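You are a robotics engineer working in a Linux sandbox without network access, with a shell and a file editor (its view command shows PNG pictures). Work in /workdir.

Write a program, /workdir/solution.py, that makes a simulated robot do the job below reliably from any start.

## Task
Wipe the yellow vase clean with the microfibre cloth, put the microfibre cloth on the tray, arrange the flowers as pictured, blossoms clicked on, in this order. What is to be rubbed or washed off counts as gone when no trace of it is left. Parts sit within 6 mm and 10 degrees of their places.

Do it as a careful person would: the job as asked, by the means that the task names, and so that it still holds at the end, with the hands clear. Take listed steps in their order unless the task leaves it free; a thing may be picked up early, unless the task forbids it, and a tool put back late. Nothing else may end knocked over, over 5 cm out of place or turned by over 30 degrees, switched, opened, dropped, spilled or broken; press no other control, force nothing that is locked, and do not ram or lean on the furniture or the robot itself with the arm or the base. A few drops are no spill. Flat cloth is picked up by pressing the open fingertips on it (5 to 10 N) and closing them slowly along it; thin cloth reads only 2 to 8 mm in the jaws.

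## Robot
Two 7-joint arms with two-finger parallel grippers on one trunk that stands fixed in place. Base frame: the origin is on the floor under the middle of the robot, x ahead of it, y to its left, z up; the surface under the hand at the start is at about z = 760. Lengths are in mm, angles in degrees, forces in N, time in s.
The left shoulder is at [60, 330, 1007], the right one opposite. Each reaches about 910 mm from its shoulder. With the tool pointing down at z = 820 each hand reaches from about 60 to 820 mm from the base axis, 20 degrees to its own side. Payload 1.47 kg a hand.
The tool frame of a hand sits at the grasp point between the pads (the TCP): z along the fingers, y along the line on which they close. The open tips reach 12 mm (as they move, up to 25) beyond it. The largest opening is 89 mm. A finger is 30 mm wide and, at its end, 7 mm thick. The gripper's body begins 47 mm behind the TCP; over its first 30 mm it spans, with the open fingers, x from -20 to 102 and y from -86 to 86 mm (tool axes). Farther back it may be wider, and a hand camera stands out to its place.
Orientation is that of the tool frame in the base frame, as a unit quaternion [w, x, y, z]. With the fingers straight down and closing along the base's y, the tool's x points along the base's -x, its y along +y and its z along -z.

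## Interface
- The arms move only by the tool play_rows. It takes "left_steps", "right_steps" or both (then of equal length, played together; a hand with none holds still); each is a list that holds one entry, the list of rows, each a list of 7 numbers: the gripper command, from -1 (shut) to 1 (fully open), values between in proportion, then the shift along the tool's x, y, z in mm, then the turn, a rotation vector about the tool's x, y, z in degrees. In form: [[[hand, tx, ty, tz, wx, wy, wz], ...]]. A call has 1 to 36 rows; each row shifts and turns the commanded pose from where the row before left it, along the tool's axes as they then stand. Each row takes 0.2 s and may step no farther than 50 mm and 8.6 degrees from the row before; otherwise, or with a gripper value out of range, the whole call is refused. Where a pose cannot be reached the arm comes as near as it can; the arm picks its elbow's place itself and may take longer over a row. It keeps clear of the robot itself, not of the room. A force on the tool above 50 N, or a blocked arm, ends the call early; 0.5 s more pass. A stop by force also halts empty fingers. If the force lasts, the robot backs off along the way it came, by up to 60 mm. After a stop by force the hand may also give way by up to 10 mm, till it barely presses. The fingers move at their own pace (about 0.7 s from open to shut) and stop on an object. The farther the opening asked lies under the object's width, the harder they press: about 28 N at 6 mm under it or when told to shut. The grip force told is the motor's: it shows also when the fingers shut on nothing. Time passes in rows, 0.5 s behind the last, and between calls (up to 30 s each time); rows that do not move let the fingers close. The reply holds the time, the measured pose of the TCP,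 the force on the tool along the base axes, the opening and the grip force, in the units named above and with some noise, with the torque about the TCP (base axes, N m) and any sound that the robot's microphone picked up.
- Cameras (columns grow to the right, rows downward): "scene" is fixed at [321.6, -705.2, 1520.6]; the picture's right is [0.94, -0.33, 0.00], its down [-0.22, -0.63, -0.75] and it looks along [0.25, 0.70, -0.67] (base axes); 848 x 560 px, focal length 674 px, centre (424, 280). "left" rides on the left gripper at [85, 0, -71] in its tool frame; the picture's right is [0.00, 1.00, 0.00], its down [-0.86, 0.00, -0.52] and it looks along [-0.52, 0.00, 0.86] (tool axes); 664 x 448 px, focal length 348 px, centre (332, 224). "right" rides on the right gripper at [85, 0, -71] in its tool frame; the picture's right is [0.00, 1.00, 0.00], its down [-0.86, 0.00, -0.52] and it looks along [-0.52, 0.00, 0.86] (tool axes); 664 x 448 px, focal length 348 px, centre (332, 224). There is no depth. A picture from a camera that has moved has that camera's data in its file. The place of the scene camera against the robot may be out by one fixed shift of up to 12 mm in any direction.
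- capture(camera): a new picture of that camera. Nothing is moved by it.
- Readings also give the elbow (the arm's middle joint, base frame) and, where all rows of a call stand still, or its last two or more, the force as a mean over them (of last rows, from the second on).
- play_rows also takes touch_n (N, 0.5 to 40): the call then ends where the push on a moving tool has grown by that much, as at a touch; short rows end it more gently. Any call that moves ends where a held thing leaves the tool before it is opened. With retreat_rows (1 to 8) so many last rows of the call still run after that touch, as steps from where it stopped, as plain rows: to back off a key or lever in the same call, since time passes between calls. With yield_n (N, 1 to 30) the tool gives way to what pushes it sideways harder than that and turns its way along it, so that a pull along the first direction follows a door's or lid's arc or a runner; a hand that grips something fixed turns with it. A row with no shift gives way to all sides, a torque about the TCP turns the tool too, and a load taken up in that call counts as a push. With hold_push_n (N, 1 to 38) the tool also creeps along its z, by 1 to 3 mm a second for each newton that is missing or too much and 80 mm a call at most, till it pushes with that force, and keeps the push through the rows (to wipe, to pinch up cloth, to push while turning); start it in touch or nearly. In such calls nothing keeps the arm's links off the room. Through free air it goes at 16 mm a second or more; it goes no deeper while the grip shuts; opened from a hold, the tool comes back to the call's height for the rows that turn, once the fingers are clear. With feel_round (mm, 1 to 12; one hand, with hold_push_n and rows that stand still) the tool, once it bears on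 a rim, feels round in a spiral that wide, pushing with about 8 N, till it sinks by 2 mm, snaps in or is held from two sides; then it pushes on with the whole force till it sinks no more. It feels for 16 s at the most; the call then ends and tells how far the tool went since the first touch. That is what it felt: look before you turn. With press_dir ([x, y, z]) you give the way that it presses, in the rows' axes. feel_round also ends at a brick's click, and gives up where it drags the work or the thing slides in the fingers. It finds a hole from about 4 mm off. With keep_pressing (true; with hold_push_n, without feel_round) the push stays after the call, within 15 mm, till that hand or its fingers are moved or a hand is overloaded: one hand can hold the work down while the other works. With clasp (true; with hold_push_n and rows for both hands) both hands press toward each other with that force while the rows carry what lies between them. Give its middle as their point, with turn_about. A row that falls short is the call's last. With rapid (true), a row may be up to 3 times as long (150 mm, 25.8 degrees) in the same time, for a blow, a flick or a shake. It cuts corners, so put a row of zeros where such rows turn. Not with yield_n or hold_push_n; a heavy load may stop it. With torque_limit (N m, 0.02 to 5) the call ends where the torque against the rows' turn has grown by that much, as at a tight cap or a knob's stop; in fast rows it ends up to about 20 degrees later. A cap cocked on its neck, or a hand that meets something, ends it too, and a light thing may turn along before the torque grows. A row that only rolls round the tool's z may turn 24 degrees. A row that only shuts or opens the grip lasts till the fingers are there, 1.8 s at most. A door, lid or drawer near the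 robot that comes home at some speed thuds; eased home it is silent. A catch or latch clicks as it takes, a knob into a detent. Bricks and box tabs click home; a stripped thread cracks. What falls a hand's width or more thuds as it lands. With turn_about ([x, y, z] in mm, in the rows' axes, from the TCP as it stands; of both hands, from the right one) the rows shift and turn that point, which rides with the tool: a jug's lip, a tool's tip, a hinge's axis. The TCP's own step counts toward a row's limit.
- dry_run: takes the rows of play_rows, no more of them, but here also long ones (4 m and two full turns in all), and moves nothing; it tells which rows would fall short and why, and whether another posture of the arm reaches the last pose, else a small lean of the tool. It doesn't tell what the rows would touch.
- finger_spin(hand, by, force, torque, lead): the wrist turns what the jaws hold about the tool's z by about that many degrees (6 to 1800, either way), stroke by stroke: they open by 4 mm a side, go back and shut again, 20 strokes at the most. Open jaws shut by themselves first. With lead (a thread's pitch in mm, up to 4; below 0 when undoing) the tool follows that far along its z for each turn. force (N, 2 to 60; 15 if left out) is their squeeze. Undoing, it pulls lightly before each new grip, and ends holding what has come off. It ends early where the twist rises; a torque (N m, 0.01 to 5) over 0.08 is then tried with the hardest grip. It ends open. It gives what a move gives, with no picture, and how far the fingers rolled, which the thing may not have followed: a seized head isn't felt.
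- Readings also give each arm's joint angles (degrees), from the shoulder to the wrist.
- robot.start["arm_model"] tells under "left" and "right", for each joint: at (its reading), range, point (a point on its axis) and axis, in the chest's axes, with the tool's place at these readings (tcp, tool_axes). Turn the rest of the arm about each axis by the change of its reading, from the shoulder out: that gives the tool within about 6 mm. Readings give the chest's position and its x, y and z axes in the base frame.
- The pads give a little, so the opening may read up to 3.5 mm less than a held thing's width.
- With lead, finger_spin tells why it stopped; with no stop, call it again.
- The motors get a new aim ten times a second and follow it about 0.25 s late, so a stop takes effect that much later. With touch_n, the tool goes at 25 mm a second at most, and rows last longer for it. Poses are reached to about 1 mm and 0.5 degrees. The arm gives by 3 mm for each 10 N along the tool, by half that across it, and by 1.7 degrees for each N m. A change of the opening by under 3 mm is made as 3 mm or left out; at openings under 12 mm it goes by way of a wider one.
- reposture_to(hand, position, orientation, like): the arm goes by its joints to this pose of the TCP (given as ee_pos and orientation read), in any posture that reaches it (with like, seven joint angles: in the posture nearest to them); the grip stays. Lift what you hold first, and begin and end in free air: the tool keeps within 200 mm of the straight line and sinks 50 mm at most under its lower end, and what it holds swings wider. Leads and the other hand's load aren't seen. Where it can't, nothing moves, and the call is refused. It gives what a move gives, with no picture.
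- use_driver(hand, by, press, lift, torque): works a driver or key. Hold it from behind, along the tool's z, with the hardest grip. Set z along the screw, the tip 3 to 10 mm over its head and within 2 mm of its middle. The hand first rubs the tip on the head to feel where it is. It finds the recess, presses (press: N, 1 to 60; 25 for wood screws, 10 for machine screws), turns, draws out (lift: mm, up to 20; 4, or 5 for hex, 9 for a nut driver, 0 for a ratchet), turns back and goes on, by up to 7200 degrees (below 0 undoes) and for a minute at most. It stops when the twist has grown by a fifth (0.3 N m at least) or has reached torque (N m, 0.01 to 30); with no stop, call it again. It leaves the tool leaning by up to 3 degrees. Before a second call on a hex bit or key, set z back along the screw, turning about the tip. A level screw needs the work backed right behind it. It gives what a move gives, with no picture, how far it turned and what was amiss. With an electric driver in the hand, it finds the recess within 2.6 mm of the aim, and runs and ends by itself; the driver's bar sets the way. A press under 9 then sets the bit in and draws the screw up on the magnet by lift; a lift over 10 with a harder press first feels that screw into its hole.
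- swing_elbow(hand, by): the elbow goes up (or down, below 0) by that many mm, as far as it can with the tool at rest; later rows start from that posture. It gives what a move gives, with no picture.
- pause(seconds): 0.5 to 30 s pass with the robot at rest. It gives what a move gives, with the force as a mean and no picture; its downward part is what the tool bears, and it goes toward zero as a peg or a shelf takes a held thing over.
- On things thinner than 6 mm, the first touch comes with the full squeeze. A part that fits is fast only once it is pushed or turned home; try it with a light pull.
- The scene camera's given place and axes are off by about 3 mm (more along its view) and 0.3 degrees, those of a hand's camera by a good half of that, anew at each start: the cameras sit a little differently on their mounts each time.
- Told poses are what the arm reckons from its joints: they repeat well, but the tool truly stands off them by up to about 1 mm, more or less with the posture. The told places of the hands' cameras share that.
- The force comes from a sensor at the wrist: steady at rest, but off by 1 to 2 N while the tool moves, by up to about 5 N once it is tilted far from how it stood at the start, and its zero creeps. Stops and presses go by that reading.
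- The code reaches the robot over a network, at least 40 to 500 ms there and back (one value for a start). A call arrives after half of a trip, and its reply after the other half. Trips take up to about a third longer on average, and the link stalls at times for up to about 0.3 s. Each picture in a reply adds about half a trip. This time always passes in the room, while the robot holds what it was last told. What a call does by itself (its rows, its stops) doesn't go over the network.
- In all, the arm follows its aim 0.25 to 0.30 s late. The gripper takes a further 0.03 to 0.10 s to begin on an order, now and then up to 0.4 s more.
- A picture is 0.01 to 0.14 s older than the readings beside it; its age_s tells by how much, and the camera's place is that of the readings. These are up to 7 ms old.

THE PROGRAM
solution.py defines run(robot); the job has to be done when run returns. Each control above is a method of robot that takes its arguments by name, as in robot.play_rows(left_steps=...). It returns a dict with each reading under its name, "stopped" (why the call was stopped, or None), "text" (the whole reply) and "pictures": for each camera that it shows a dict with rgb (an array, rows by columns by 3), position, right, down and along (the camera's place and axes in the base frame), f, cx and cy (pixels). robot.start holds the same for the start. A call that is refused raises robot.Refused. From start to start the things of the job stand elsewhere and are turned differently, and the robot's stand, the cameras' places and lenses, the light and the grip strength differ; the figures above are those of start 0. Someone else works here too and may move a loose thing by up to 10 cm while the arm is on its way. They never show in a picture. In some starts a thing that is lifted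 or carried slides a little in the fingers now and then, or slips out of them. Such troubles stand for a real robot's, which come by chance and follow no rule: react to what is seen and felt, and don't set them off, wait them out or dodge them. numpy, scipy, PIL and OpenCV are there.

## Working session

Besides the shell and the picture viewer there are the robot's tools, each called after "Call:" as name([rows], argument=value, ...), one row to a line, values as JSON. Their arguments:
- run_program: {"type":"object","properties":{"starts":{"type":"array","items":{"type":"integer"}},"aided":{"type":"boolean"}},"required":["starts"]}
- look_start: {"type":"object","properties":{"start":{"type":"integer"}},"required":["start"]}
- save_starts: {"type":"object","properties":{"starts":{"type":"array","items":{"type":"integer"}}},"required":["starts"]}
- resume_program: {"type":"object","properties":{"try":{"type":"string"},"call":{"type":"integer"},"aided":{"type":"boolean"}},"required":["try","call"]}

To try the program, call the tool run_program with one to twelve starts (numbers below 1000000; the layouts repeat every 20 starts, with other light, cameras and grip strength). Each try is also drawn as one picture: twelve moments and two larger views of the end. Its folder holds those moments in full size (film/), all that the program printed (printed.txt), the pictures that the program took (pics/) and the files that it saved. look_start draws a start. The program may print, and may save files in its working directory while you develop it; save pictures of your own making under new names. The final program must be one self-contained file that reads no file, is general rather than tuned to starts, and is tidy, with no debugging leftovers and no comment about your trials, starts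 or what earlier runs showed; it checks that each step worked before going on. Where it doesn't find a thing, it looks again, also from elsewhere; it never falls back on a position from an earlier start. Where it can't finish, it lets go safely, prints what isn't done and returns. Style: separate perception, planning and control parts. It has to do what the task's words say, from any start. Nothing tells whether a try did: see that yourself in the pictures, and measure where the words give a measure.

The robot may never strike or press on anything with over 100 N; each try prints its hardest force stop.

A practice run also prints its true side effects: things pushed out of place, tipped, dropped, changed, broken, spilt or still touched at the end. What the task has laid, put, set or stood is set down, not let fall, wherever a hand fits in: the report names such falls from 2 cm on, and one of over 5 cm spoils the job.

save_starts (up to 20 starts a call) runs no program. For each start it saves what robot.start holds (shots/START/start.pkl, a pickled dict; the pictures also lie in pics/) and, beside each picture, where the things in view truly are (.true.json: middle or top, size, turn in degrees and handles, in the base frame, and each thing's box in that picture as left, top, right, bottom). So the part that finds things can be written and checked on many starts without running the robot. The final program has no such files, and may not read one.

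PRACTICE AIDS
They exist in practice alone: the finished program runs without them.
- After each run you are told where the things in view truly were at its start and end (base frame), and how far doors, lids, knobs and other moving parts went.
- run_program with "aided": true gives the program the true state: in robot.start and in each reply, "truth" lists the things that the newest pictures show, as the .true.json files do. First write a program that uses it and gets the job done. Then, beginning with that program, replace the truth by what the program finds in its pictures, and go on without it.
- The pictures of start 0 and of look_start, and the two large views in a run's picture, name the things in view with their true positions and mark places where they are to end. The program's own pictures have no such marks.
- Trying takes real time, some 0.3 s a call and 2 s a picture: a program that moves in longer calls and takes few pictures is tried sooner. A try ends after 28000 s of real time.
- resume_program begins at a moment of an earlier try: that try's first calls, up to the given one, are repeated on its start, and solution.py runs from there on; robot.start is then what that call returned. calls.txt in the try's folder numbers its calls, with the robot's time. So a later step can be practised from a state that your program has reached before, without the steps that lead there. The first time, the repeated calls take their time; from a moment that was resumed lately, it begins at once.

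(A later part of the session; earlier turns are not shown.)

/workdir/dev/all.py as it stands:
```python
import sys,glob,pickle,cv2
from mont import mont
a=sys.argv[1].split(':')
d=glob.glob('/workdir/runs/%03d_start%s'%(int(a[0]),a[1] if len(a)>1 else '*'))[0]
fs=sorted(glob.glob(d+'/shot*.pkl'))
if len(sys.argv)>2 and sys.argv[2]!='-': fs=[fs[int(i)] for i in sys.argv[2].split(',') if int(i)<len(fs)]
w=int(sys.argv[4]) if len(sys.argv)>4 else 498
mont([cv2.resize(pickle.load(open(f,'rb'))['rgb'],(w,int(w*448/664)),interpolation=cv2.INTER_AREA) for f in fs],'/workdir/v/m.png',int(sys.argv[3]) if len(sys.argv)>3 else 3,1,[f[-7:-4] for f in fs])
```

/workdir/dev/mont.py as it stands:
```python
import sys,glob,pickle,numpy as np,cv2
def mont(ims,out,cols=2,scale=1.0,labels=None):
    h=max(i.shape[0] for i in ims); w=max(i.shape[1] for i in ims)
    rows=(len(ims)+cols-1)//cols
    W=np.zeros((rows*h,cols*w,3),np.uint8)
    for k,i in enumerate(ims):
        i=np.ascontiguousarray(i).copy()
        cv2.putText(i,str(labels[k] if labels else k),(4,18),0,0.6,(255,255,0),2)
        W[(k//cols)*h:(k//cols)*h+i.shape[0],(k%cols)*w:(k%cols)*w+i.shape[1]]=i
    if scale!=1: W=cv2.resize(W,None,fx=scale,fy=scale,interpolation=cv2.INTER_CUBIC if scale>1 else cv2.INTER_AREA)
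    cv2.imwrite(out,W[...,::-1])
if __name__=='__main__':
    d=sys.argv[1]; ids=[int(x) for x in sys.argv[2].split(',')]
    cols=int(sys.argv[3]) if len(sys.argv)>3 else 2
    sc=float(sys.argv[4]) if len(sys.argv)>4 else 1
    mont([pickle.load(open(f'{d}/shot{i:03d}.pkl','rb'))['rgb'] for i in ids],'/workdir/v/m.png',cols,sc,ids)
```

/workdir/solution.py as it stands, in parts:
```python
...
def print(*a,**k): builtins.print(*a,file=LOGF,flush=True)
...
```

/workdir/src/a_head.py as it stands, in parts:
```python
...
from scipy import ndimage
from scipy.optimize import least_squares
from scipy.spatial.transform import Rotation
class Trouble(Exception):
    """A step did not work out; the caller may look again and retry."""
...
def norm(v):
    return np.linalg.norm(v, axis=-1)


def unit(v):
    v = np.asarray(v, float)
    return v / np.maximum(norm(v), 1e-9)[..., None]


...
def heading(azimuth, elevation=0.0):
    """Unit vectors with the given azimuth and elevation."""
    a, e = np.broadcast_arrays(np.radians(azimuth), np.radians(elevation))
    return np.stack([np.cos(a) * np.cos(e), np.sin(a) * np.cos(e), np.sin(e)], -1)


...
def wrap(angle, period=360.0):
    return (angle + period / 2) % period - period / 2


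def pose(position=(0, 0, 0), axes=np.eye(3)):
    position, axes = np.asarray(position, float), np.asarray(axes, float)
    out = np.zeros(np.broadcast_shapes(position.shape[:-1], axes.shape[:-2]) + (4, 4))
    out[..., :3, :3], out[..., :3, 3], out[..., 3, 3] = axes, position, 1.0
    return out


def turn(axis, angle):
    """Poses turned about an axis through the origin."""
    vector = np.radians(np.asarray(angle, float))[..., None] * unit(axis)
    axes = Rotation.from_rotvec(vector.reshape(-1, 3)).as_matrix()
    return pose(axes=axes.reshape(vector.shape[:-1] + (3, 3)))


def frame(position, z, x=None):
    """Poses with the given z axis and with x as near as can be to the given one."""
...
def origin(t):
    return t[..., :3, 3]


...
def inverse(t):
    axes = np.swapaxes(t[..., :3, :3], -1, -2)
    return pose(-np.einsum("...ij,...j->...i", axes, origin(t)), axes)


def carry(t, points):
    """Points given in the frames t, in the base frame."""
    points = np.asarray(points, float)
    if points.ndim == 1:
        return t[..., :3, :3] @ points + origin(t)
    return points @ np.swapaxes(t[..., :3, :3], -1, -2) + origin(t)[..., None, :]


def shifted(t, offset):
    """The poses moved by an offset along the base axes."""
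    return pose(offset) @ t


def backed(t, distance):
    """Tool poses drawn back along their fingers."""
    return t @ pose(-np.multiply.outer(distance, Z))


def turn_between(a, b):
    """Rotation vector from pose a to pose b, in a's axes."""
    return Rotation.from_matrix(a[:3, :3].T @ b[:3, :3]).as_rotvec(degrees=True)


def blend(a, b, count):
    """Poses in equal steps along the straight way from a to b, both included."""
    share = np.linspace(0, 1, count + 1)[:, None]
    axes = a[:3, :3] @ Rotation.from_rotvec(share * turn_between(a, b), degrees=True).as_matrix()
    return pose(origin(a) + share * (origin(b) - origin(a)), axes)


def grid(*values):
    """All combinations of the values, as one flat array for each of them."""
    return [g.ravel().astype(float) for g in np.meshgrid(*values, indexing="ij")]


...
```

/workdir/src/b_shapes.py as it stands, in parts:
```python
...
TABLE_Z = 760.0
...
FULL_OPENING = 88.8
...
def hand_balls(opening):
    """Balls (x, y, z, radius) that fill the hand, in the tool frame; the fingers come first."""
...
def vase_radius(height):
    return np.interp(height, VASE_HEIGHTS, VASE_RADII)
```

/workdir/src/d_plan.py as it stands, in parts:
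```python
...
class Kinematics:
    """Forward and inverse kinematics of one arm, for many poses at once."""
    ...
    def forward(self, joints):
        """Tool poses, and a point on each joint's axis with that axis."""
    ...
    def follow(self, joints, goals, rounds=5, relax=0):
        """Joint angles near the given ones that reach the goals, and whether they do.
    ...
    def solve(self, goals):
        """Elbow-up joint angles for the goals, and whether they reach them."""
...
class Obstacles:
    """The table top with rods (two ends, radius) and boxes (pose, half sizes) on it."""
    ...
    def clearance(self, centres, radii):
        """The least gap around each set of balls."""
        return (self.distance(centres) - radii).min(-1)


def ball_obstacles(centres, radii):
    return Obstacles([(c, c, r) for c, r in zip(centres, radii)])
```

```bash
cd /workdir/src; cat >> d_plan.py <<'E'
@dataclass
class Reach:
    """What one arm can do among the obstacles, with the hand as it is (balls in the tool frame)."""
    kinematics: Kinematics
    hand: np.ndarray
    obstacles: Obstacles

    def hand_gap(self, tools):
        return self.obstacles.clearance(carry(tools, self.hand[:, :3]), self.hand[:, 3])

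    def gap(self, joints):
        return self.obstacles.clearance(*self.kinematics.balls(joints, self.hand))

    def rate(self, stages, least_gap, joints=None):
        """Judge candidates that pass through the stacks of tool poses in turn.

        Returns the joint angles at the first stage, the least gap on the way and the
        worst strain, which is infinite where a candidate does not work.
        """
        count = len(stages[0])
        first, gaps, strain = np.zeros((count, 7)), np.full(count, np.inf), np.full(count, np.inf)
        alive = np.arange(count)
        for stage in reversed(stages):
            if len(alive):
                gaps[alive] = np.minimum(gaps[alive], self.hand_gap(stage[alive]))
                alive = alive[gaps[alive] >= least_gap]
        if not len(alive):
            return first, gaps, strain
        if joints is None:
            joints, good = self.kinematics.solve(stages[0][alive])
        else:
            joints, good = self.kinematics.follow(np.tile(joints, (len(alive), 1)), stages[0][alive], 8)
        first[alive], worst = joints, self.kinematics.strain(joints)
        for stage in stages[1:]:
            before = joints
            joints, reached = self.kinematics.follow(joints, stage[alive])
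            good &= reached & (np.abs(joints - before).max(1) < 35)
            worst = np.maximum(worst, self.kinematics.strain(joints))
        if good.any():
            gaps[alive[good]] = np.minimum.reduce(
                [gaps[alive[good]], self.gap(joints[good]), self.gap(first[alive[good]])])
        good &= gaps[alive] >= least_gap
        strain[alive[good]] = worst[good]
        return first, gaps, strain

    def path(self, start, goal, margin):
        """Joint angles to pass through from start to goal, keeping the margin where the ends allow."""
        ends = np.array([start, goal])
        end_tools, end_gaps = self.kinematics.forward(ends)[0], self.gap(ends)

        def free(a, b):
            count = int(np.abs(a - b) @ (1, 1, 1, 0.7, 0.4, 0.4, 0.2) / 2) + 3
            joints = np.linspace(a, b, count)
            away = norm(origin(self.kinematics.forward(joints)[0])[:, None] - origin(end_tools))
            need = np.minimum(margin, (end_gaps - 3 + 0.1 * away).min(1))
            return np.all(self.gap(joints) >= need)

        if free(start, goal):
            return [goal]
        nodes = [start, goal]
        for joints, tool in zip(ends, end_tools):
            inward = unit((self.kinematics.points[0] - origin(tool)) * (1, 1, 0))
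            up, back, side = grid((0, 60, 130, 220), (-80, 0, 80, 170), (-120, 0, 120))
            offsets = up[:, None] * Z + back[:, None] * inward + side[:, None] * np.cross(Z, inward)
            tools = np.vstack([shifted(tool, offsets), backed(tool, np.array([40.0, 90.0, 150.0]))])
            found, good = self.kinematics.follow(np.tile(joints, (len(tools), 1)), tools, 8)
            nodes += list(found[good & (self.gap(found) >= margin)])
        nodes = np.array(nodes)
        lengths = norm((nodes[:, None] - nodes) * (1, 1, 1, 0.8, 0.5, 0.5, 0.3)) + 15
        checked = set()
        for _ in range(400):
            distance, before = csgraph.dijkstra(lengths, indices=0, return_predecessors=True)
            if not np.isfinite(distance[1]):
                break
            route = [1]
            while route[0]:
                route.insert(0, before[route[0]])
            for a, b in zip(route, route[1:]):
                if (a, b) not in checked and not free(nodes[a], nodes[b]):
                    lengths[a, b] = lengths[b, a] = 0
                    break
                checked.add((a, b))
            else:
                return list(nodes[route[1:]])
        raise Trouble("no clear path")


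E
sed -i 's/^from scipy.optimize import least_squares/from scipy.optimize import least_squares\nfrom scipy.sparse import csgraph/' a_head.py
cat > f_arm.py <<'E'
# =============================================================================
# Control: one arm
# =============================================================================
class Arm:
    """Moves one arm and keeps its readings."""

    GIVE = 0.8  # the commanded pose runs ahead of a pressing tool by so many mm for each newton

    def __init__(self, robot, side):
        self.robot, self.side = robot, side
        self.kinematics = Kinematics(robot.start, side)
        self.command = 1.0
        self.load = np.zeros((0, 4))  # balls that fill what the hand holds, in the tool frame
        self._read(robot.start)
        self.aim = self.tool

    def _read(self, reply):
        w, x, y, z = reply[f"{self.side}_orientation"]
        self.tool = pose(reply[f"{self.side}_ee_pos"], Rotation.from_quat([x, y, z, w]).as_matrix())
        self.joints = np.array(reply[f"{self.side}_joint angles"], float)
        self.force = np.array(reply.get(f"{self.side}_mean force", reply[f"{self.side}_wrist_force"]), float)
        self.opening = float(reply[f"{self.side}_grip_width"])
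        self.heard, self.stopped = str(reply.get("heard") or ""), reply.get("stopped")

    def hand(self, opening=None):
        return np.vstack([hand_balls(self.opening if opening is None else opening), self.load])

    def balls(self):
        centres, radii = self.kinematics.balls(self.joints, self.hand())
        return centres[0], radii

    def play(self, rows, **options):
        """Play the rows; tells whether they ran to their end."""
        for i in range(0, len(rows), 36):
            steps = [[float(value) for value in row] for row in rows[i:i + 36]]
            self._read(self.robot.play_rows(**{f"{self.side}_steps": [steps]}, **options))
            if self.stopped:
                self.aim = self.tool
                return False
        return True

    def move(self, *goals, step=45.0, opening=None, **options):
        """Go through the tool poses in straight lines; tells whether nothing stopped the hand."""
        if opening is not None:
            self.command = min(1.0, 2 * opening / FULL_OPENING - 1)
        rows = []
        for goal in goals:
            count = max(norm(origin(goal) - origin(self.aim)) / step, norm(turn_between(self.aim, goal)) / 8.4)
            way = blend(self.aim, goal, max(1, math.ceil(count)))
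            rows += [[self.command, *origin(inverse(a) @ b), *turn_between(a, b)] for a, b in zip(way, way[1:])]
            self.aim = goal
        return self.play(rows, **options)

    def error(self, goal):
        return norm(origin(goal) - origin(self.tool)) + 2 * norm(turn_between(self.tool, goal))

    def go(self, *goals, **options):
        """Move through free air and make sure of arriving."""
        if not self.move(*goals, **options):
            raise Trouble(f"the {self.side} hand was stopped: {self.stopped}")
        if self.error(goals[-1]) > 3.5:
            self.aim = self.tool
            self.move(goals[-1], step=15)
            if self.error(goals[-1]) > 6:
                self.aim = self.tool
                raise Trouble(f"the {self.side} hand does not arrive")

    def touch(self, goal, force, step=4.0):
        """Creep toward the goal; tells whether the hand met something on the way."""
        return not self.move(goal, step=step, touch_n=force)

    def grip(self, opening):
        """Set the opening; 0 shuts the fingers with full force."""
        self.move(self.aim, opening=opening)
        return self.opening

    def wait(self, seconds=0.5):
        self._read(self.robot.pause(seconds=seconds))

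    def swing(self, goal, splits=3):
        """Go to the joint angles along the straight line in joint space."""
        way = origin(self.kinematics.forward(np.linspace(self.joints, goal, 9))[0])
        bulge = norm(way - np.linspace(way[0], way[-1], 9)).max()
        sag = min(way[0, 2], way[-1, 2]) - way[:, 2].min()
        tool = self.kinematics.forward(goal)[0][0]
        if splits == 0 or (bulge < 120 and sag < 25):
            x, y, z, w = Rotation.from_matrix(tool[:3, :3]).as_quat().tolist()
            try:
                self._read(self.robot.reposture_to(hand=self.side, position=origin(tool).tolist(),
                                                   orientation=[w, x, y, z], like=goal.tolist()))
            except self.robot.Refused:
                if splits == 0:
                    return self.go(tool)
            else:
                self.aim = tool
                if self.stopped or self.error(tool) > 15:
                    self.aim = self.tool
                    raise Trouble(f"the {self.side} arm was stopped: {self.stopped}")
                return None
        self.swing((self.joints + goal) / 2, splits - 1)
        return self.swing(goal, splits - 1)


E
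cat > /workdir/dev/dbg.py <<'E'
import pickle,time,builtins
LOGF=open('log.txt','a'); T0=time.time(); NOW=[0.0]; NSHOT=[0]
def log(*a):
    builtins.print('%6.1f %5.0f'%(NOW[0],time.time()-T0),*[np.round(x,1).tolist() if isinstance(x,np.ndarray) else (round(float(x),2) if isinstance(x,(float,np.floating)) else x) for x in a],file=LOGF,flush=True)
class Spy:
    def __init__(s,r): s.r=r; s.start=r.start; s.Refused=r.Refused; s.n=0; s.truth=r.start.get('truth'); s.last={}
    def __getattr__(s,name):
        def call(**kw):
            try: rep=getattr(s.r,name)(**kw)
            except s.Refused as e:
                log('   #REFUSED',name,str(e)); raise
            s.n+=1; NOW[0]=rep.get('time_s',NOW[0])
            if rep.get('truth'): s.truth=rep['truth']
            if name=='capture':
                p=dict(rep['pictures'][kw['camera']]); p['truth']=rep.get('truth'); p['cam']=kw['camera']; p['read']=dict(s.last)
                pickle.dump(p,open('shot%03d.pkl'%NSHOT[0],'wb')); log('   #%d shot'%s.n,NSHOT[0],kw['camera']); NSHOT[0]+=1
            else:
                s.last.update({k:v for k,v in rep.items() if k.startswith(('left','right'))})
                side=kw.get('hand') or ('left' if 'left_steps' in kw else 'right')
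                g=lambda k:rep.get(side+'_'+k)
                log('   #%d'%s.n,name[:4],side[0],g('ee_pos'),'F',g('wrist_force'),'w',g('grip_width'),'q',[round(x) for x in g('joint angles')],{k:v for k,v in kw.items() if k in('touch_n','hold_push_n')} or '',rep.get('heard') or '',(rep.get('stopped') or '')[:90])
            return rep
        return call
def things(robot,name): return [t for t in (robot.truth or []) if name in t['name']]
E
cat > /workdir/dev/w1.py <<'E'
def run(robot):
    robot=Spy(robot); pickle.dump(robot.start,open('start.pkl','wb'))
    L,R=Arm(robot,'left'),Arm(robot,'right')
    import json
    tt=[]
    s=int(__import__('os').getcwd().split('start')[-1])%20
    for c in('scene','left','right'): tt+=json.load(open(f'/workdir/shots/{s}/pics/000_{c}.true.json'))['things']
    f=lambda n:[t for t in tt if n in t['name']][0]
    V=np.array(f('yellow vase')['centre'],float); V[2]=TABLE_Z; am=f('yellow vase')['yaw']-94
    C=np.array(f('cloth')['centre'],float); C[2]=TABLE_Z
    obs=Obstacles([(V+40*Z,V+100*Z,52),(C+(148,26,0),C+(148,26,230),55)])
    def travel(a,b,T,margin=20):
        re=Reach(a.kinematics,a.hand(),obs+ball_obstacles(*b.balls()))
        q,ok=a.kinematics.solve(T[None]); log('ik',ok,q,a.kinematics.strain(q))
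        for w in re.path(a.joints,q[0],margin): a.swing(w)
    AZ=100; rot=wrap(AZ-am); CAM=-55
    hold=frame(V+143*Z,-Z,heading(am+CAM+110))
    pick=frame(C+60*Z,-Z,X)
    travel(L,R,shifted(pick,100*Z))
    travel(R,L,shifted(hold,70*Z)); R.go(hold); R.grip(0); robot.capture(camera='right')
    hold2=pose(V)@turn(Z,rot)@pose(-V)@hold
    R.go(hold2); R.move(shifted(hold2,-6*Z),step=3); robot.capture(camera='right'); log(things(robot,'yellow'))
    L.go(pick,opening=60)
    L.touch(shifted(pick,-45*Z),4,5)
    L.play([[2*w/FULL_OPENING-1,0,0,0,0,0,0] for w in np.linspace(52,4,7)]+[[-1,0,0,0,0,0,0]],hold_push_n=7); L.command=-1; L.aim=L.tool
    def surf(az,h,off):
        n=heading(AZ+az,15); z=-heading(AZ+az*0.7,30)
        return frame(V+h*Z+vase_radius(h)*heading(AZ+az)+off*n-25*z,z,np.cross(Z,z))
    up=shifted(pick,100*Z); ready=shifted(surf(0,80,80),30*Z)
    L.move(up,ready); L.aim=L.tool; L.go(surf(0,80,35)); f0=L.force.copy(); robot.capture(camera='right'); robot.capture(camera='scene')
    L.touch(surf(0,80,-5),3,5); n=heading(AZ,15); off=(origin(L.tool)-origin(surf(0,80,0)))@n; log('off',off,L.force-f0)
    robot.capture(camera='right'); robot.capture(camera='scene')
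    for k,deep in enumerate((3,6)):
        way=[surf(a,h,off-deep) for a in(-12,0,12,0) for h in (55,70,85,100,85,70,55)]
        L.move(*way,surf(0,80,off-deep)); log('force',L.force-f0); robot.capture(camera='right')
        L.move(surf(0,80,off+60)); robot.capture(camera='right'); log(things(robot,'yellow'))
        if k==0: L.move(surf(0,80,off+15)); L.move(surf(0,80,off),step=8)
    L.move(ready,up); L.aim=L.tool; L.move(shifted(pick,-15*Z),step=25); L.touch(shifted(pick,-45*Z),3,5); L.grip(60); L.move(up); robot.capture(camera='left')
    log(things(robot,'cloth'))
    R.move(hold2); R.move(hold); R.grip(FULL_OPENING); R.move(shifted(hold,70*Z)); robot.capture(camera='right')
    for i in range(4): R.wait(2)
    robot.capture(camera='scene')
E
cat a_head.py b_shapes.py d_plan.py f_arm.py ../dev/dbg.py ../dev/w1.py > ../solution.py
```

```text
(no output)
```

```bash
cd /workdir/src; sed -i 's/CAM=-55/CAM=-30/; s/heading(am+CAM+110)/heading(am+CAM)/' ../dev/w1.py; cat a_head.py b_shapes.py d_plan.py f_arm.py ../dev/dbg.py ../dev/w1.py > ../solution.py
```

```text
(no output)
```

Call:
run_program(starts=[16], aided=true)

```text
start 16: the program crashed; ended at 0 s after 0 calls; force stops 0; side effects: none; picture: runs/014_start16/film.png
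truly, at the start (base frame, mm): microfibre cloth middle [660.0, 216.0, 775.0], its own corners [[600.0, 276.0, 768.0], [598.0, 266.0, 774.0], [590.0, 264.0, 780.0], [606.0, 277.0, 785.0]], 27% lying open; yellow vase middle [433.0, 135.0, 832.0], turned -83.0 degrees; tray top [697.0, 184.0, 765.0], turned -87.0 degrees; stem holder middle [290.0, -218.0, 788.0], turned 73.0 degrees; sprig middle [528.0, -19.0, 831.0], turned -90.0 degrees; sprig middle [528.0, -89.0, 831.0], turned -90.0 degrees; sprig middle [595.0, -89.0, 773.0], turned -142.0 degrees; sprig middle [477.0, -36.0, 785.0], turned 89.0 degrees; sprig middle [447.0, -289.0, 773.0], turned 26.0 degrees; white blossom middle [461.0, -179.0, 783.0], turned 77.0 degrees; pink blossom middle [406.0, 39.0, 771.0], turned -73.0 degrees; pink blossom middle [286.0, 15.0, 771.0], turned -65.0 degrees; pink blossom middle [331.0, 78.0, 771.0], turned -105.0 degrees; pink blossom middle [268.0, -76.0, 771.0], turned 3.0 degrees; flower stand middle [440.0, -90.0, 780.0], turned -90.0 degrees; spray head middle [807.0, 251.0, 890.0], turned -175.0 degrees
truly, at the end (base frame, mm): microfibre cloth middle [660.0, 216.0, 775.0], its own corners [[600.0, 276.0, 768.0], [598.0, 266.0, 774.0], [590.0, 264.0, 780.0], [606.0, 277.0, 785.0]], 27% lying open; yellow vase middle [433.0, 135.0, 832.0], turned -83.0 degrees; tray top [697.0, 184.0, 765.0], turned -87.0 degrees; stem holder middle [290.0, -218.0, 788.0], turned 73.0 degrees; sprig middle [528.0, -19.0, 831.0], turned -90.0 degrees; sprig middle [528.0, -89.0, 831.0], turned -90.0 degrees; sprig middle [595.0, -89.0, 773.0], turned -142.0 degrees; sprig middle [477.0, -36.0, 785.0], turned 89.0 degrees; sprig middle [447.0, -289.0, 773.0], turned 26.0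 degrees; white blossom middle [461.0, -179.0, 783.0], turned 77.0 degrees; pink blossom middle [406.0, 39.0, 771.0], turned -73.0 degrees; pink blossom middle [286.0, 15.0, 771.0], turned -65.0 degrees; pink blossom middle [331.0, 78.0, 771.0], turned -105.0 degrees; pink blossom middle [268.0, -76.0, 771.0], turned 3.0 degrees; flower stand middle [440.0, -90.0, 780.0], turned -90.0 degrees; spray head middle [807.0, 251.0, 890.0], turned -175.0 degrees
Traceback (most recent call last):
numpy._core._exceptions._UFuncOutputCastingError: Cannot cast ufunc 'multiply' output from dtype('float64') to dtype('bool') with casting rule 'same_kind'

During handling of the above exception, another exception occurred:

Traceback (most recent call last):
  File "solution.py", line 561, in run
    travel(L,R,shifted(pick,100*Z))
    ~~~~~~^^^^^^^^^^^^^^^^^^^^^^^^^
  File "solution.py", line 556, in travel
    q,ok=a.kinematics.solve(T[None]); log('ik',ok,q,a.kinematics.strain(q))
                                      ~~~^^^^^^^^^^^^^^^^^^^^^^^^^^^^^^^^^^
  File "solution.py", line 522, in log
    builtins.print('%6.1f %5.0f'%(NOW[0],time.time()-T0),*[np.round(x,1).tolist() if isinstance(x,np.ndarray) else (round(float(x),2) if isinstance(x,(float,np.floating)) else x) for x in a],file=LOGF,flush=True)
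                                                           ~~~~~~~~^^^^^
numpy._core._exceptions._UFuncOutputCastingError: Cannot cast ufunc 'multiply' output from dtype('float64') to dtype('bool') with casting rule 'same_kind'
```

```bash
cd /workdir/dev; cut -c1-260 ../runs/014*/log.txt; python3 all.py 14 - 4 498
```

```text
Traceback (most recent call last):
  File "/workdir/dev/all.py", line 8, in <module>
    mont([cv2.resize(pickle.load(open(f,'rb'))['rgb'],(w,int(w*448/664)),interpolation=cv2.INTER_AREA) for f in fs],'/workdir/v/m.png',int(sys.argv[3]) if len(sys.argv)>3 else 3,1,[f[-7:-4] for f in fs])
    ~~~~^^^^^^^^^^^^^^^^^^^^^^^^^^^^^^^^^^^^^^^^^^^^^^^^^^^^^^^^^^^^^^^^^^^^^^^^^^^^^^^^^^^^^^^^^^^^^^^^^^^^^^^^^^^^^^^^^^^^^^^^^^^^^^^^^^^^^^^^^^^^^^^^^^^^^^^^^^^^^^^^^^^^^^^^^^^^^^^^^^^^^^^^^^^^^^^^^^^
  File "/workdir/dev/mont.py", line 3, in mont
    h=max(i.shape[0] for i in ims); w=max(i.shape[1] for i in ims)
ValueError: max() iterable argument is empty
```

```bash
cd /workdir/dev; sed -i 's/np.round(x,1).tolist() if isinstance(x,np.ndarray)/np.round(x.astype(float),1).tolist() if isinstance(x,np.ndarray)/' dbg.py
cat > mock0.py <<'E'
import sys,os,pickle,numpy as np
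s=int(sys.argv[1]); os.makedirs(f'/tmp/m_start{s}',exist_ok=True); os.chdir(f'/tmp/m_start{s}'); os.system('rm -f *')
G={}; exec(open('/workdir/solution.py').read(),G); globals().update({k:v for k,v in G.items() if not k.startswith('__')})
class Mock:
    class Refused(Exception): pass
    def __init__(s,n):
        s.start=pickle.load(open(f'/workdir/shots/{n%20}/start.pkl','rb')); s.t=0
        s.K={a:Kinematics(s.start,a) for a in('left','right')}; s.q={a:np.array(s.start[a+'_joint angles']) for a in s.K}; s.w={a:88.8 for a in s.K}
        s.aim={a:s.K[a].forward(s.q[a])[0][0] for a in s.K}
    def rep(s,stopped=None):
        o={'time_s':s.t,'stopped':stopped,'text':''}
        for a in s.K:
            T=s.K[a].forward(s.q[a])[0][0]; x,y,z,w=Rotation.from_matrix(T[:3,:3]).as_quat()
            o.update({a+'_ee_pos':origin(T).round(1).tolist(),a+'_orientation':[w,x,y,z],a+'_joint angles':s.q[a].tolist(),a+'_wrist_force':[0,0,0],a+'_grip_width':s.w[a]})
        return o
    def play_rows(s,left_steps=None,right_steps=None,touch_n=None,**k):
        a='left' if left_steps else 'right'; rows=(left_steps or right_steps)[0]; s.t+=0.6
        for i,r in enumerate(rows):
            assert -1<=r[0]<=1 and np.linalg.norm(r[1:4])<=50 and np.linalg.norm(r[4:])<=8.6,r
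            s.aim[a]=s.aim[a]@pose(r[1:4],Rotation.from_rotvec(r[4:],degrees=True).as_matrix()); s.q[a]=s.K[a].follow(s.q[a],s.aim[a][None])[0][0]; s.w[a]=(r[0]+1)*44.4; s.t+=0.2
            if touch_n and i>0.6*len(rows): return s.rep('touch')
        return s.rep()
    def reposture_to(s,hand,position,orientation,like):
        s.t+=1+abs(s.q[hand]-like).max()/45; s.q[hand]=np.array(like); s.aim[hand]=s.K[hand].forward(s.q[hand])[0][0]; return s.rep()
    def pause(s,seconds): s.t+=seconds; return s.rep()
    def capture(s,camera): return {'pictures':s.start['pictures'],'truth':[]}
G['run'](Mock(s)); print(open('log.txt').read())
E
cd ../src;  cat a_head.py b_shapes.py d_plan.py f_arm.py ../dev/dbg.py ../dev/w1.py > ../solution.py; python3 ../dev/mock0.py 16 | cut -c1-150 | grep -v shot
```

```text
   0.0     0 ik [1.0] [[10.8, 29.6, -0.0, 84.5, 0.0, 65.9, 10.8]] [0.0]
   4.4     0    #1 repo l [660.0, 216.0, 920.0] F [0, 0, 0] w 88.8 q [11, 30, 0, 84, 0, 66, 11]   
   4.4     0 ik [1.0] [[51.3, 24.7, -0.0, 83.2, 0.0, 72.1, -101.7]] [0.0]
   6.3     0    #2 repo r [433.0, 135.0, 973.0] F [0, 0, 0] w 88.8 q [51, 25, 0, 83, 0, 72, -102]   
   7.3     0    #3 play r [433.0, 135.0, 903.0] F [0, 0, 0] w 88.8 q [51, 27, 0, 91, 0, 62, -102]   
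   8.1     0    #4 play r [433.0, 135.0, 903.0] F [0, 0, 0] w 0.0 q [51, 27, 0, 91, 0, 62, -102]   
  10.7     0    #6 play r [433.0, 135.0, 903.0] F [0, 0, 0] w 0.0 q [62, 28, -13, 91, 7, 62, -23]   
  11.7     0    #7 play r [433.0, 135.0, 897.0] F [0, 0, 0] w 0.0 q [62, 28, -13, 91, 7, 61, -23]   
  11.7     0 []
  12.9     0    #9 play l [660.0, 216.0, 820.0] F [0, 0, 0] w 60.0 q [11, 36, 0, 91, 0, 53, 11]   
  14.9     0    #10 play l [660.0, 216.0, 785.0] F [0, 0, 0] w 60.0 q [11, 39, 0, 92, 0, 49, 11] {'touch_n': 4}  touch
  17.1     0    #11 play l [660.0, 216.0, 785.0] F [0, 0, 0] w 0.0 q [11, 39, 0, 92, 0, 49, 11] {'hold_push_n': 7}  
  19.9     0    #12 play l [408.2, 275.8, 903.2] F [0, 0, 0] w 0.0 q [-17, -5, -6, 148, 61, 74, -52]   
  20.9     0    #13 play l [415.7, 232.9, 861.6] F [0, 0, 0] w 0.0 q [-13, 1, -2, 150, 70, 67, -57]   
  22.9     0    #16 play l [420.9, 203.3, 853.5] F [0, 0, 0] w 0.0 q [-10, 2, 1, 150, 76, 63, -58] {'touch_n': 3}  touch
  22.9     0 off 3.85 [0.0, 0.0, 0.0]
  29.9     0    #19 play l [421.5, 200.5, 852.7] F [0, 0, 0] w 0.0 q [-10, 2, 1, 150, 76, 63, -58]   
  29.9     0 force [0.0, 0.0, 0.0]
  30.9     0    #21 play l [410.9, 260.4, 869.0] F [0, 0, 0] w 0.0 q [-16, 0, -5, 149, 65, 70, -57]   
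  30.9     0 []
  31.7     0    #23 play l [418.5, 217.6, 857.4] F [0, 0, 0] w 0.0 q [-11, 1, 0, 150, 73, 65, -58]   
  32.7     0    #24 play l [421.0, 203.3, 853.5] F [0, 0, 0] w 0.0 q [-10, 2, 1, 150, 76, 63, -58]   
  39.5     0    #25 play l [422.0, 197.6, 852.0] F [0, 0, 0] w 0.0 q [-9, 2, 2, 150, 77, 63, -58]   
  39.5     0 force [0.0, 0.0, 0.0]
  40.5     0    #27 play l [410.9, 260.4, 869.0] F [0, 0, 0] w 0.0 q [-15, 0, -5, 149, 65, 70, -57]   
  40.5     0 []
  42.9     0    #29 play l [660.0, 216.0, 920.0] F [0, 0, 0] w 0.0 q [7, 30, 5, 84, -2, 66, 12]   
  44.5     0    #30 play l [660.0, 216.0, 805.0] F [0, 0, 0] w 0.0 q [7, 38, 4, 92, -3, 51, 13]   
  46.1     0    #31 play l [660.0, 216.0, 780.0] F [0, 0, 0] w 0.0 q [7, 40, 4, 92, -3, 48, 13] {'touch_n': 3}  touch
  46.9     0    #32 play l [660.0, 216.0, 780.0] F [0, 0, 0] w 60.0 q [7, 40, 4, 92, -3, 48, 13]   
  48.3     0    #33 play l [660.0, 216.0, 920.0] F [0, 0, 0] w 60.0 q [7, 30, 5, 84, -3, 66, 12]   
  48.3     0 []
  49.1     0    #35 play r [433.0, 135.0, 903.0] F [0, 0, 0] w 0.0 q [62, 28, -13, 91, 7, 62, -23]   
  51.7     0    #36 play r [433.0, 135.0, 903.0] F [0, 0, 0] w 0.0 q [51, 27, 0, 91, 0, 62, -102]   
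  52.5     0    #37 play r [433.0, 135.0, 903.0] F [0, 0, 0] w 88.8 q [51, 27, 0, 91, 0, 62, -102]   
  53.5     0    #38 play r [433.0, 135.0, 973.0] F [0, 0, 0] w 88.8 q [51, 25, 0, 83, 0, 72, -102]   
  55.5     0    #40 paus r [433.0, 135.0, 973.0] F [0, 0, 0] w 88.8 q [51, 25, 0, 83, 0, 72, -102]   
  57.5     0    #41 paus r [433.0, 135.0, 973.0] F [0, 0, 0] w 88.8 q [51, 25, 0, 83, 0, 72, -102]   
  59.5     0    #42 paus r [433.0, 135.0, 973.0] F [0, 0, 0] w 88.8 q [51, 25, 0, 83, 0, 72, -102]   
  61.5     0    #43 paus r [433.0, 135.0, 973.0] F [0, 0, 0] w 88.8 q [51, 25, 0, 83, 0, 72, -102]   
```

```bash
cd /workdir/dev; python3 - <<'E'
s=open('mock0.py').read()
s=s.replace("            if touch_n and","            g=ball_obstacles(*[(c[0],r) for c,r in [s.K['left'].balls(s.q['left'],hand_balls(s.w['left']))]][0]); g.floor=0; g=g.clearance(*s.K['right'].balls(s.q['right'],hand_balls(s.w['right'])))[0]\n            if g<15: print('GAP',s.t,g)\n            if touch_n and")
open('mock0.py','w').write(s)
s=open('w1.py').read()
s=s.replace("L.move(up,ready)","mid=shifted(blend(up,ready,2)[1],70*Y); L.move(up,mid,ready)").replace("L.move(ready,up)","L.move(ready,mid,up)")
open('w1.py','w').write(s)
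E
cd ../src;  cat a_head.py b_shapes.py d_plan.py f_arm.py ../dev/dbg.py ../dev/w1.py > ../solution.py; python3 ../dev/mock0.py 16 | cut -c1-150 | grep GAP
```

```text
GAP 7.096393511773461 7.243217468261719
GAP 12.49639351177345 13.621231079101562
GAP 12.696393511773449 6.3978729248046875
GAP 12.896393511773448 3.8022613525390625
GAP 13.696393511773447 3.8718643188476562
GAP 13.896393511773447 4.067474365234375
GAP 14.096393511773446 4.390357971191406
GAP 14.296393511773445 4.841339111328125
GAP 14.496393511773444 5.4208831787109375
GAP 14.696393511773444 6.129058837890625
GAP 14.896393511773443 6.867332458496094
GAP 15.696393511773442 6.867332458496094
GAP 15.896393511773441 6.867332458496094
GAP 16.096393511773442 6.867332458496094
GAP 16.29639351177344 6.867332458496094
GAP 16.49639351177344 6.867332458496094
GAP 16.69639351177344 6.867332458496094
GAP 16.89639351177344 6.867332458496094
GAP 17.09639351177344 6.867332458496094
GAP 17.89639351177344 4.034019470214844
GAP 18.09639351177344 10.638214111328125
GAP 24.296393511773427 12.055320739746094
GAP 24.496393511773427 -0.6924057006835938
GAP 24.696393511773426 12.055320739746094
GAP 25.89639351177342 9.434684753417969
GAP 29.09639351177341 9.434684753417969
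GAP 33.896393511773425 10.682861328125
GAP 34.09639351177343 -2.2550125122070312
GAP 34.29639351177343 10.682861328125
GAP 35.49639351177345 9.035758972167969
GAP 38.69639351177349 9.035758972167969
GAP 44.09639351177355 11.993850708007812
GAP 44.29639351177355 10.2305908203125
GAP 44.496393511773555 10.890655517578125
GAP 45.29639351177356 11.36944580078125
GAP 45.49639351177356 11.969528198242188
GAP 45.696393511773564 12.690902709960938
GAP 45.89639351177357 13.533248901367188
GAP 46.09639351177357 14.495819091796875
GAP 46.896393511773574 14.495819091796875
GAP 47.69639351177358 10.3045654296875
GAP 47.89639351177358 11.888092041015625
GAP 53.29639351177363 12.511474609375
GAP 53.49639351177363 7.573143005371094
```

```bash
cd /workdir/src; sed -i 's/(55,70,85,100,85,70,55)/(55,70,84,96,84,70,55)/; s/az\*0.7,30)/az*0.7,26)/' ../dev/w1.py; cat a_head.py b_shapes.py d_plan.py f_arm.py ../dev/dbg.py ../dev/w1.py > ../solution.py; python3 ../dev/mock0.py 16 | cut -c1-150 | grep GAP | sort -k3 -n | head -3
```

```text
GAP 12.896393511773448 3.8022613525390625
GAP 13.696393511773447 3.8718643188476562
GAP 17.89639351177344 4.034019470214844
```

Call:
run_program(starts=[16], aided=true)

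```text
start 16: the program ran to its end; ended at 69 s after 44 calls; force stops 0; side effects: none; picture: runs/015_start16/film.png
truly, at the start (base frame, mm): microfibre cloth middle [660.0, 216.0, 775.0], its own corners [[600.0, 276.0, 768.0], [598.0, 266.0, 774.0], [590.0, 264.0, 780.0], [606.0, 277.0, 785.0]], 27% lying open; yellow vase middle [433.0, 135.0, 832.0], turned -83.0 degrees; tray top [697.0, 184.0, 765.0], turned -87.0 degrees; stem holder middle [290.0, -218.0, 788.0], turned 73.0 degrees; sprig middle [528.0, -19.0, 831.0], turned -90.0 degrees; sprig middle [528.0, -89.0, 831.0], turned -90.0 degrees; sprig middle [595.0, -89.0, 773.0], turned -142.0 degrees; sprig middle [477.0, -36.0, 785.0], turned 89.0 degrees; sprig middle [447.0, -289.0, 773.0], turned 26.0 degrees; white blossom middle [461.0, -179.0, 783.0], turned 77.0 degrees; pink blossom middle [406.0, 39.0, 771.0], turned -73.0 degrees; pink blossom middle [286.0, 15.0, 771.0], turned -65.0 degrees; pink blossom middle [331.0, 78.0, 771.0], turned -105.0 degrees; pink blossom middle [268.0, -76.0, 771.0], turned 3.0 degrees; flower stand middle [440.0, -90.0, 780.0], turned -90.0 degrees; spray head middle [807.0, 251.0, 890.0], turned -175.0 degrees
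truly, at the end (base frame, mm): microfibre cloth middle [658.0, 219.0, 779.0], its own corners [[603.0, 248.0, 768.0], [602.0, 269.0, 780.0], [593.0, 267.0, 786.0], [611.0, 280.0, 792.0]], 23% lying open; yellow vase middle [436.0, 134.0, 832.0], turned -81.0 degrees; tray top [697.0, 184.0, 765.0], turned -87.0 degrees; stem holder middle [290.0, -218.0, 788.0], turned 73.0 degrees; sprig middle [528.0, -19.0, 831.0], turned -90.0 degrees; sprig middle [528.0, -89.0, 831.0], turned -90.0 degrees; sprig middle [595.0, -89.0, 773.0], turned -142.0 degrees; sprig middle [477.0, -36.0, 785.0], turned 89.0 degrees; sprig middle [447.0, -289.0, 773.0], turned 26.0 degrees; white blossom middle [461.0, -179.0, 783.0], turned 77.0 degrees; pink blossom middle [406.0, 39.0, 771.0], turned -73.0 degrees; pink blossom middle [286.0, 15.0, 771.0], turned -65.0 degrees; pink blossom middle [331.0, 78.0, 771.0], turned -105.0 degrees; pink blossom middle [268.0, -76.0, 771.0], turned 3.0 degrees; tray middle [697.0, 184.0, 772.0], turned -87.0 degrees; spray head middle [807.0, 251.0, 890.0], turned -175.0 degrees
```

```bash
cd /workdir/dev; cut -c1-260 ../runs/015*/log.txt; python3 all.py 15 - 4 498
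```

```text
   0.0     0 ik [1.0] [[10.8, 29.6, -0.0, 84.5, 0.0, 65.9, 10.8]] [0.0]
   3.9     6    #1 repo l [660.2, 215.5, 920.0] F [-0.1, -0.3, 0.3] w 88.8 q [11, 30, 0, 84, 0, 66, 11]   
   3.9     6 ik [1.0] [[51.3, 24.7, -0.0, 83.2, 0.0, 72.1, -101.7]] [0.0]
   5.7     8    #2 repo r [433.3, 135.6, 972.9] F [-0.3, -0.2, -0.1] w 88.8 q [50, 25, 2, 83, -1, 72, -101]   
   6.7    11    #3 play r [432.9, 135.0, 903.7] F [-0.5, 0.2, 0.2] w 88.8 q [49, 28, 3, 90, -2, 62, -101]   
   8.5    14    #4 play r [432.9, 134.8, 902.9] F [-0.1, 0.7, 0.1] w 71.2 q [49, 28, 3, 91, -2, 62, -101]   
   8.5    15    #5 shot 0 right
  11.4    21    #6 play r [433.3, 134.9, 902.7] F [-0.1, 0.5, -0.1] w 71.2 q [60, 28, -11, 91, 6, 62, -22]   
  12.4    24    #7 play r [433.5, 135.6, 902.6] F [-2.3, -1.9, 8.1] w 71.2 q [60, 28, -11, 91, 6, 62, -22]   
  12.4    25    #8 shot 1 right
  12.4    25 [{'name': 'yellow vase', 'centre': [433.0, 134.0, 832.0], 'size': [106.0, 103.0, 144.0], 'yaw': -165.0, 'tilt': 0, 'foot_top_z': [760.0, 904.0]}]
  13.9    28    #9 play l [660.4, 215.6, 820.8] F [0.2, 0.0, 0.5] w 60.0 q [11, 36, 0, 91, 0, 53, 11]   
  15.9    44    #10 play l [660.8, 215.7, 797.1] F [0.8, 0.1, 2.6] w 60.0 q [11, 38, 0, 92, 0, 50, 11] {'touch_n': 4}  stopped in row 7 (left hand): the force on the tool changed by as much as was asked; the c
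  19.4   101    #11 play l [661.7, 217.0, 799.4] F [0.8, 1.1, 7.3] w 13.2 q [11, 38, 0, 92, 0, 50, 11] {'hold_push_n': 7}  
  22.2   148    #12 play l [407.0, 276.4, 899.6] F [-0.4, -0.4, 0.1] w 12.4 q [-21, -2, -5, 147, 62, 77, -55]   
  23.3   166    #13 play l [416.0, 234.3, 859.4] F [-0.3, -0.4, 0.3] w 12.4 q [-16, 4, -1, 148, 71, 70, -61]   
  23.3   169    #14 shot 2 right
  23.3   175    #15 shot 3 scene
  25.4   209    #16 play l [418.9, 221.2, 855.9] F [-0.1, 0.9, 0.2] w 12.4 q [-15, 4, 0, 149, 74, 69, -61] {'touch_n': 3}  stopped in row 5 (left hand): the force on the tool changed by as much as was asked; the c
  25.4   209 off 21.44 [0.2, 1.3, -0.1]
  25.4   212    #17 shot 4 right
  25.4   217    #18 shot 5 scene
  32.6   331    #19 play l [417.2, 217.7, 856.0] F [0.3, -0.1, 0.3] w 12.4 q [-14, 4, 0, 149, 74, 68, -61]   
  32.6   331 force [0.6, 0.3, 0.0]
  32.6   335    #20 shot 6 right
  33.8   349    #21 play l [406.7, 277.3, 872.1] F [-0.3, -0.4, -0.1] w 12.4 q [-20, 3, -6, 147, 64, 75, -60]   
  33.8   351    #22 shot 7 right
  33.8   351 [{'name': 'yellow vase', 'centre': [434.0, 134.0, 832.0], 'size': [106.0, 103.0, 144.0], 'yaw': -165.0, 'tilt': 1, 'foot_top_z': [760.0, 905.0]}]
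  34.9   363    #23 play l [414.5, 234.7, 860.7] F [-0.7, -0.8, -0.3] w 12.4 q [-16, 3, -2, 149, 72, 70, -61]   
  35.9   378    #24 play l [417.2, 220.2, 857.0] F [-0.4, -0.5, 0.0] w 12.4 q [-14, 4, 0, 149, 74, 69, -61]   
  42.8   492    #25 play l [418.5, 214.9, 855.2] F [-0.2, 0.5, -0.1] w 12.4 q [-13, 4, 0, 149, 75, 68, -61]   
  42.8   492 force [0.1, 0.9, -0.4]
  42.8   497    #26 shot 8 right
  44.0   513    #27 play l [406.7, 278.1, 872.1] F [-0.2, -0.2, -0.2] w 12.4 q [-19, 3, -6, 147, 64, 75, -60]   
  44.0   516    #28 shot 9 right
  44.0   516 [{'name': 'yellow vase', 'centre': [434.0, 133.0, 832.0], 'size': [106.0, 103.0, 144.0], 'yaw': -165.0, 'tilt': 1, 'foot_top_z': [759.0, 905.0]}]
  46.8   554    #29 play l [659.6, 215.7, 919.7] F [0.5, -0.5, 0.0] w 11.2 q [9, 30, 2, 85, -1, 66, 11]   
  48.5   578    #30 play l [661.1, 217.1, 807.6] F [0.2, -0.1, 3.2] w 11.2 q [10, 37, 1, 91, -2, 51, 12]   
  49.6   598    #31 play l [661.3, 217.2, 807.3] F [0.6, -0.3, 2.7] w 11.2 q [10, 38, 2, 91, -2, 51, 11] {'touch_n': 3}  stopped in row 3 (left hand): the force on the tool changed by as much as was asked; the c
  50.9   615    #32 play l [659.7, 217.2, 805.4] F [0.0, 0.1, 0.9] w 59.6 q [10, 37, 2, 92, -2, 51, 12]   
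  52.3   623    #33 play l [659.2, 215.9, 918.7] F [-0.1, 0.1, 0.2] w 59.6 q [9, 30, 2, 85, -1, 66, 12]   
  52.3   625    #34 shot 10 left
  52.3   625 [{'name': 'microfibre cloth', 'centre': [658.0, 219.0, 779.0], 'corners': [[706.0, 157.0, 775.0], [709.0, 279.0, 781.0], [593.0, 267.0, 786.0], [602.0, 173.0, 782.0]], 'top_z': 805.0, 'own_corners': [[603.0, 248.0, 768.0], [602.0, 269.0, 780.0], [
  53.3   627    #35 play r [433.8, 135.2, 907.9] F [-0.1, -0.3, -2.7] w 70.8 q [60, 27, -10, 90, 6, 62, -22]   
  56.0   632    #36 play r [433.7, 135.0, 908.3] F [-0.4, 0.3, -2.7] w 70.8 q [47, 27, 5, 90, -2, 62, -100]   
  57.1   635    #37 play r [434.4, 135.4, 909.0] F [-0.2, 0.3, 0.2] w 88.8 q [47, 27, 5, 90, -2, 62, -100]   
  58.3   637    #38 play r [433.7, 134.4, 979.3] F [-0.1, 0.1, 0.4] w 88.8 q [49, 24, 2, 83, -1, 73, -101]   
  58.3   638    #39 shot 11 right
  61.1   641    #40 paus r [433.6, 134.5, 978.9] F [-0.2, 0.2, 0.2] w 88.8 q [49, 24, 2, 83, -1, 73, -101]   
  63.7   645    #41 paus r [433.6, 134.5, 978.9] F [-0.2, 0.2, 0.2] w 88.8 q [49, 24, 2, 83, -1, 73, -101]   
  66.3   647    #42 paus r [433.6, 134.5, 978.9] F [-0.2, 0.2, 0.2] w 88.8 q [49, 24, 2, 83, -1, 73, -101]   
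  68.9   651    #43 paus r [433.6, 134.5, 978.9] F [-0.2, 0.2, 0.3] w 88.8 q [49, 24, 2, 83, -1, 73, -101]   
  68.9   653    #44 shot 12 scene
```

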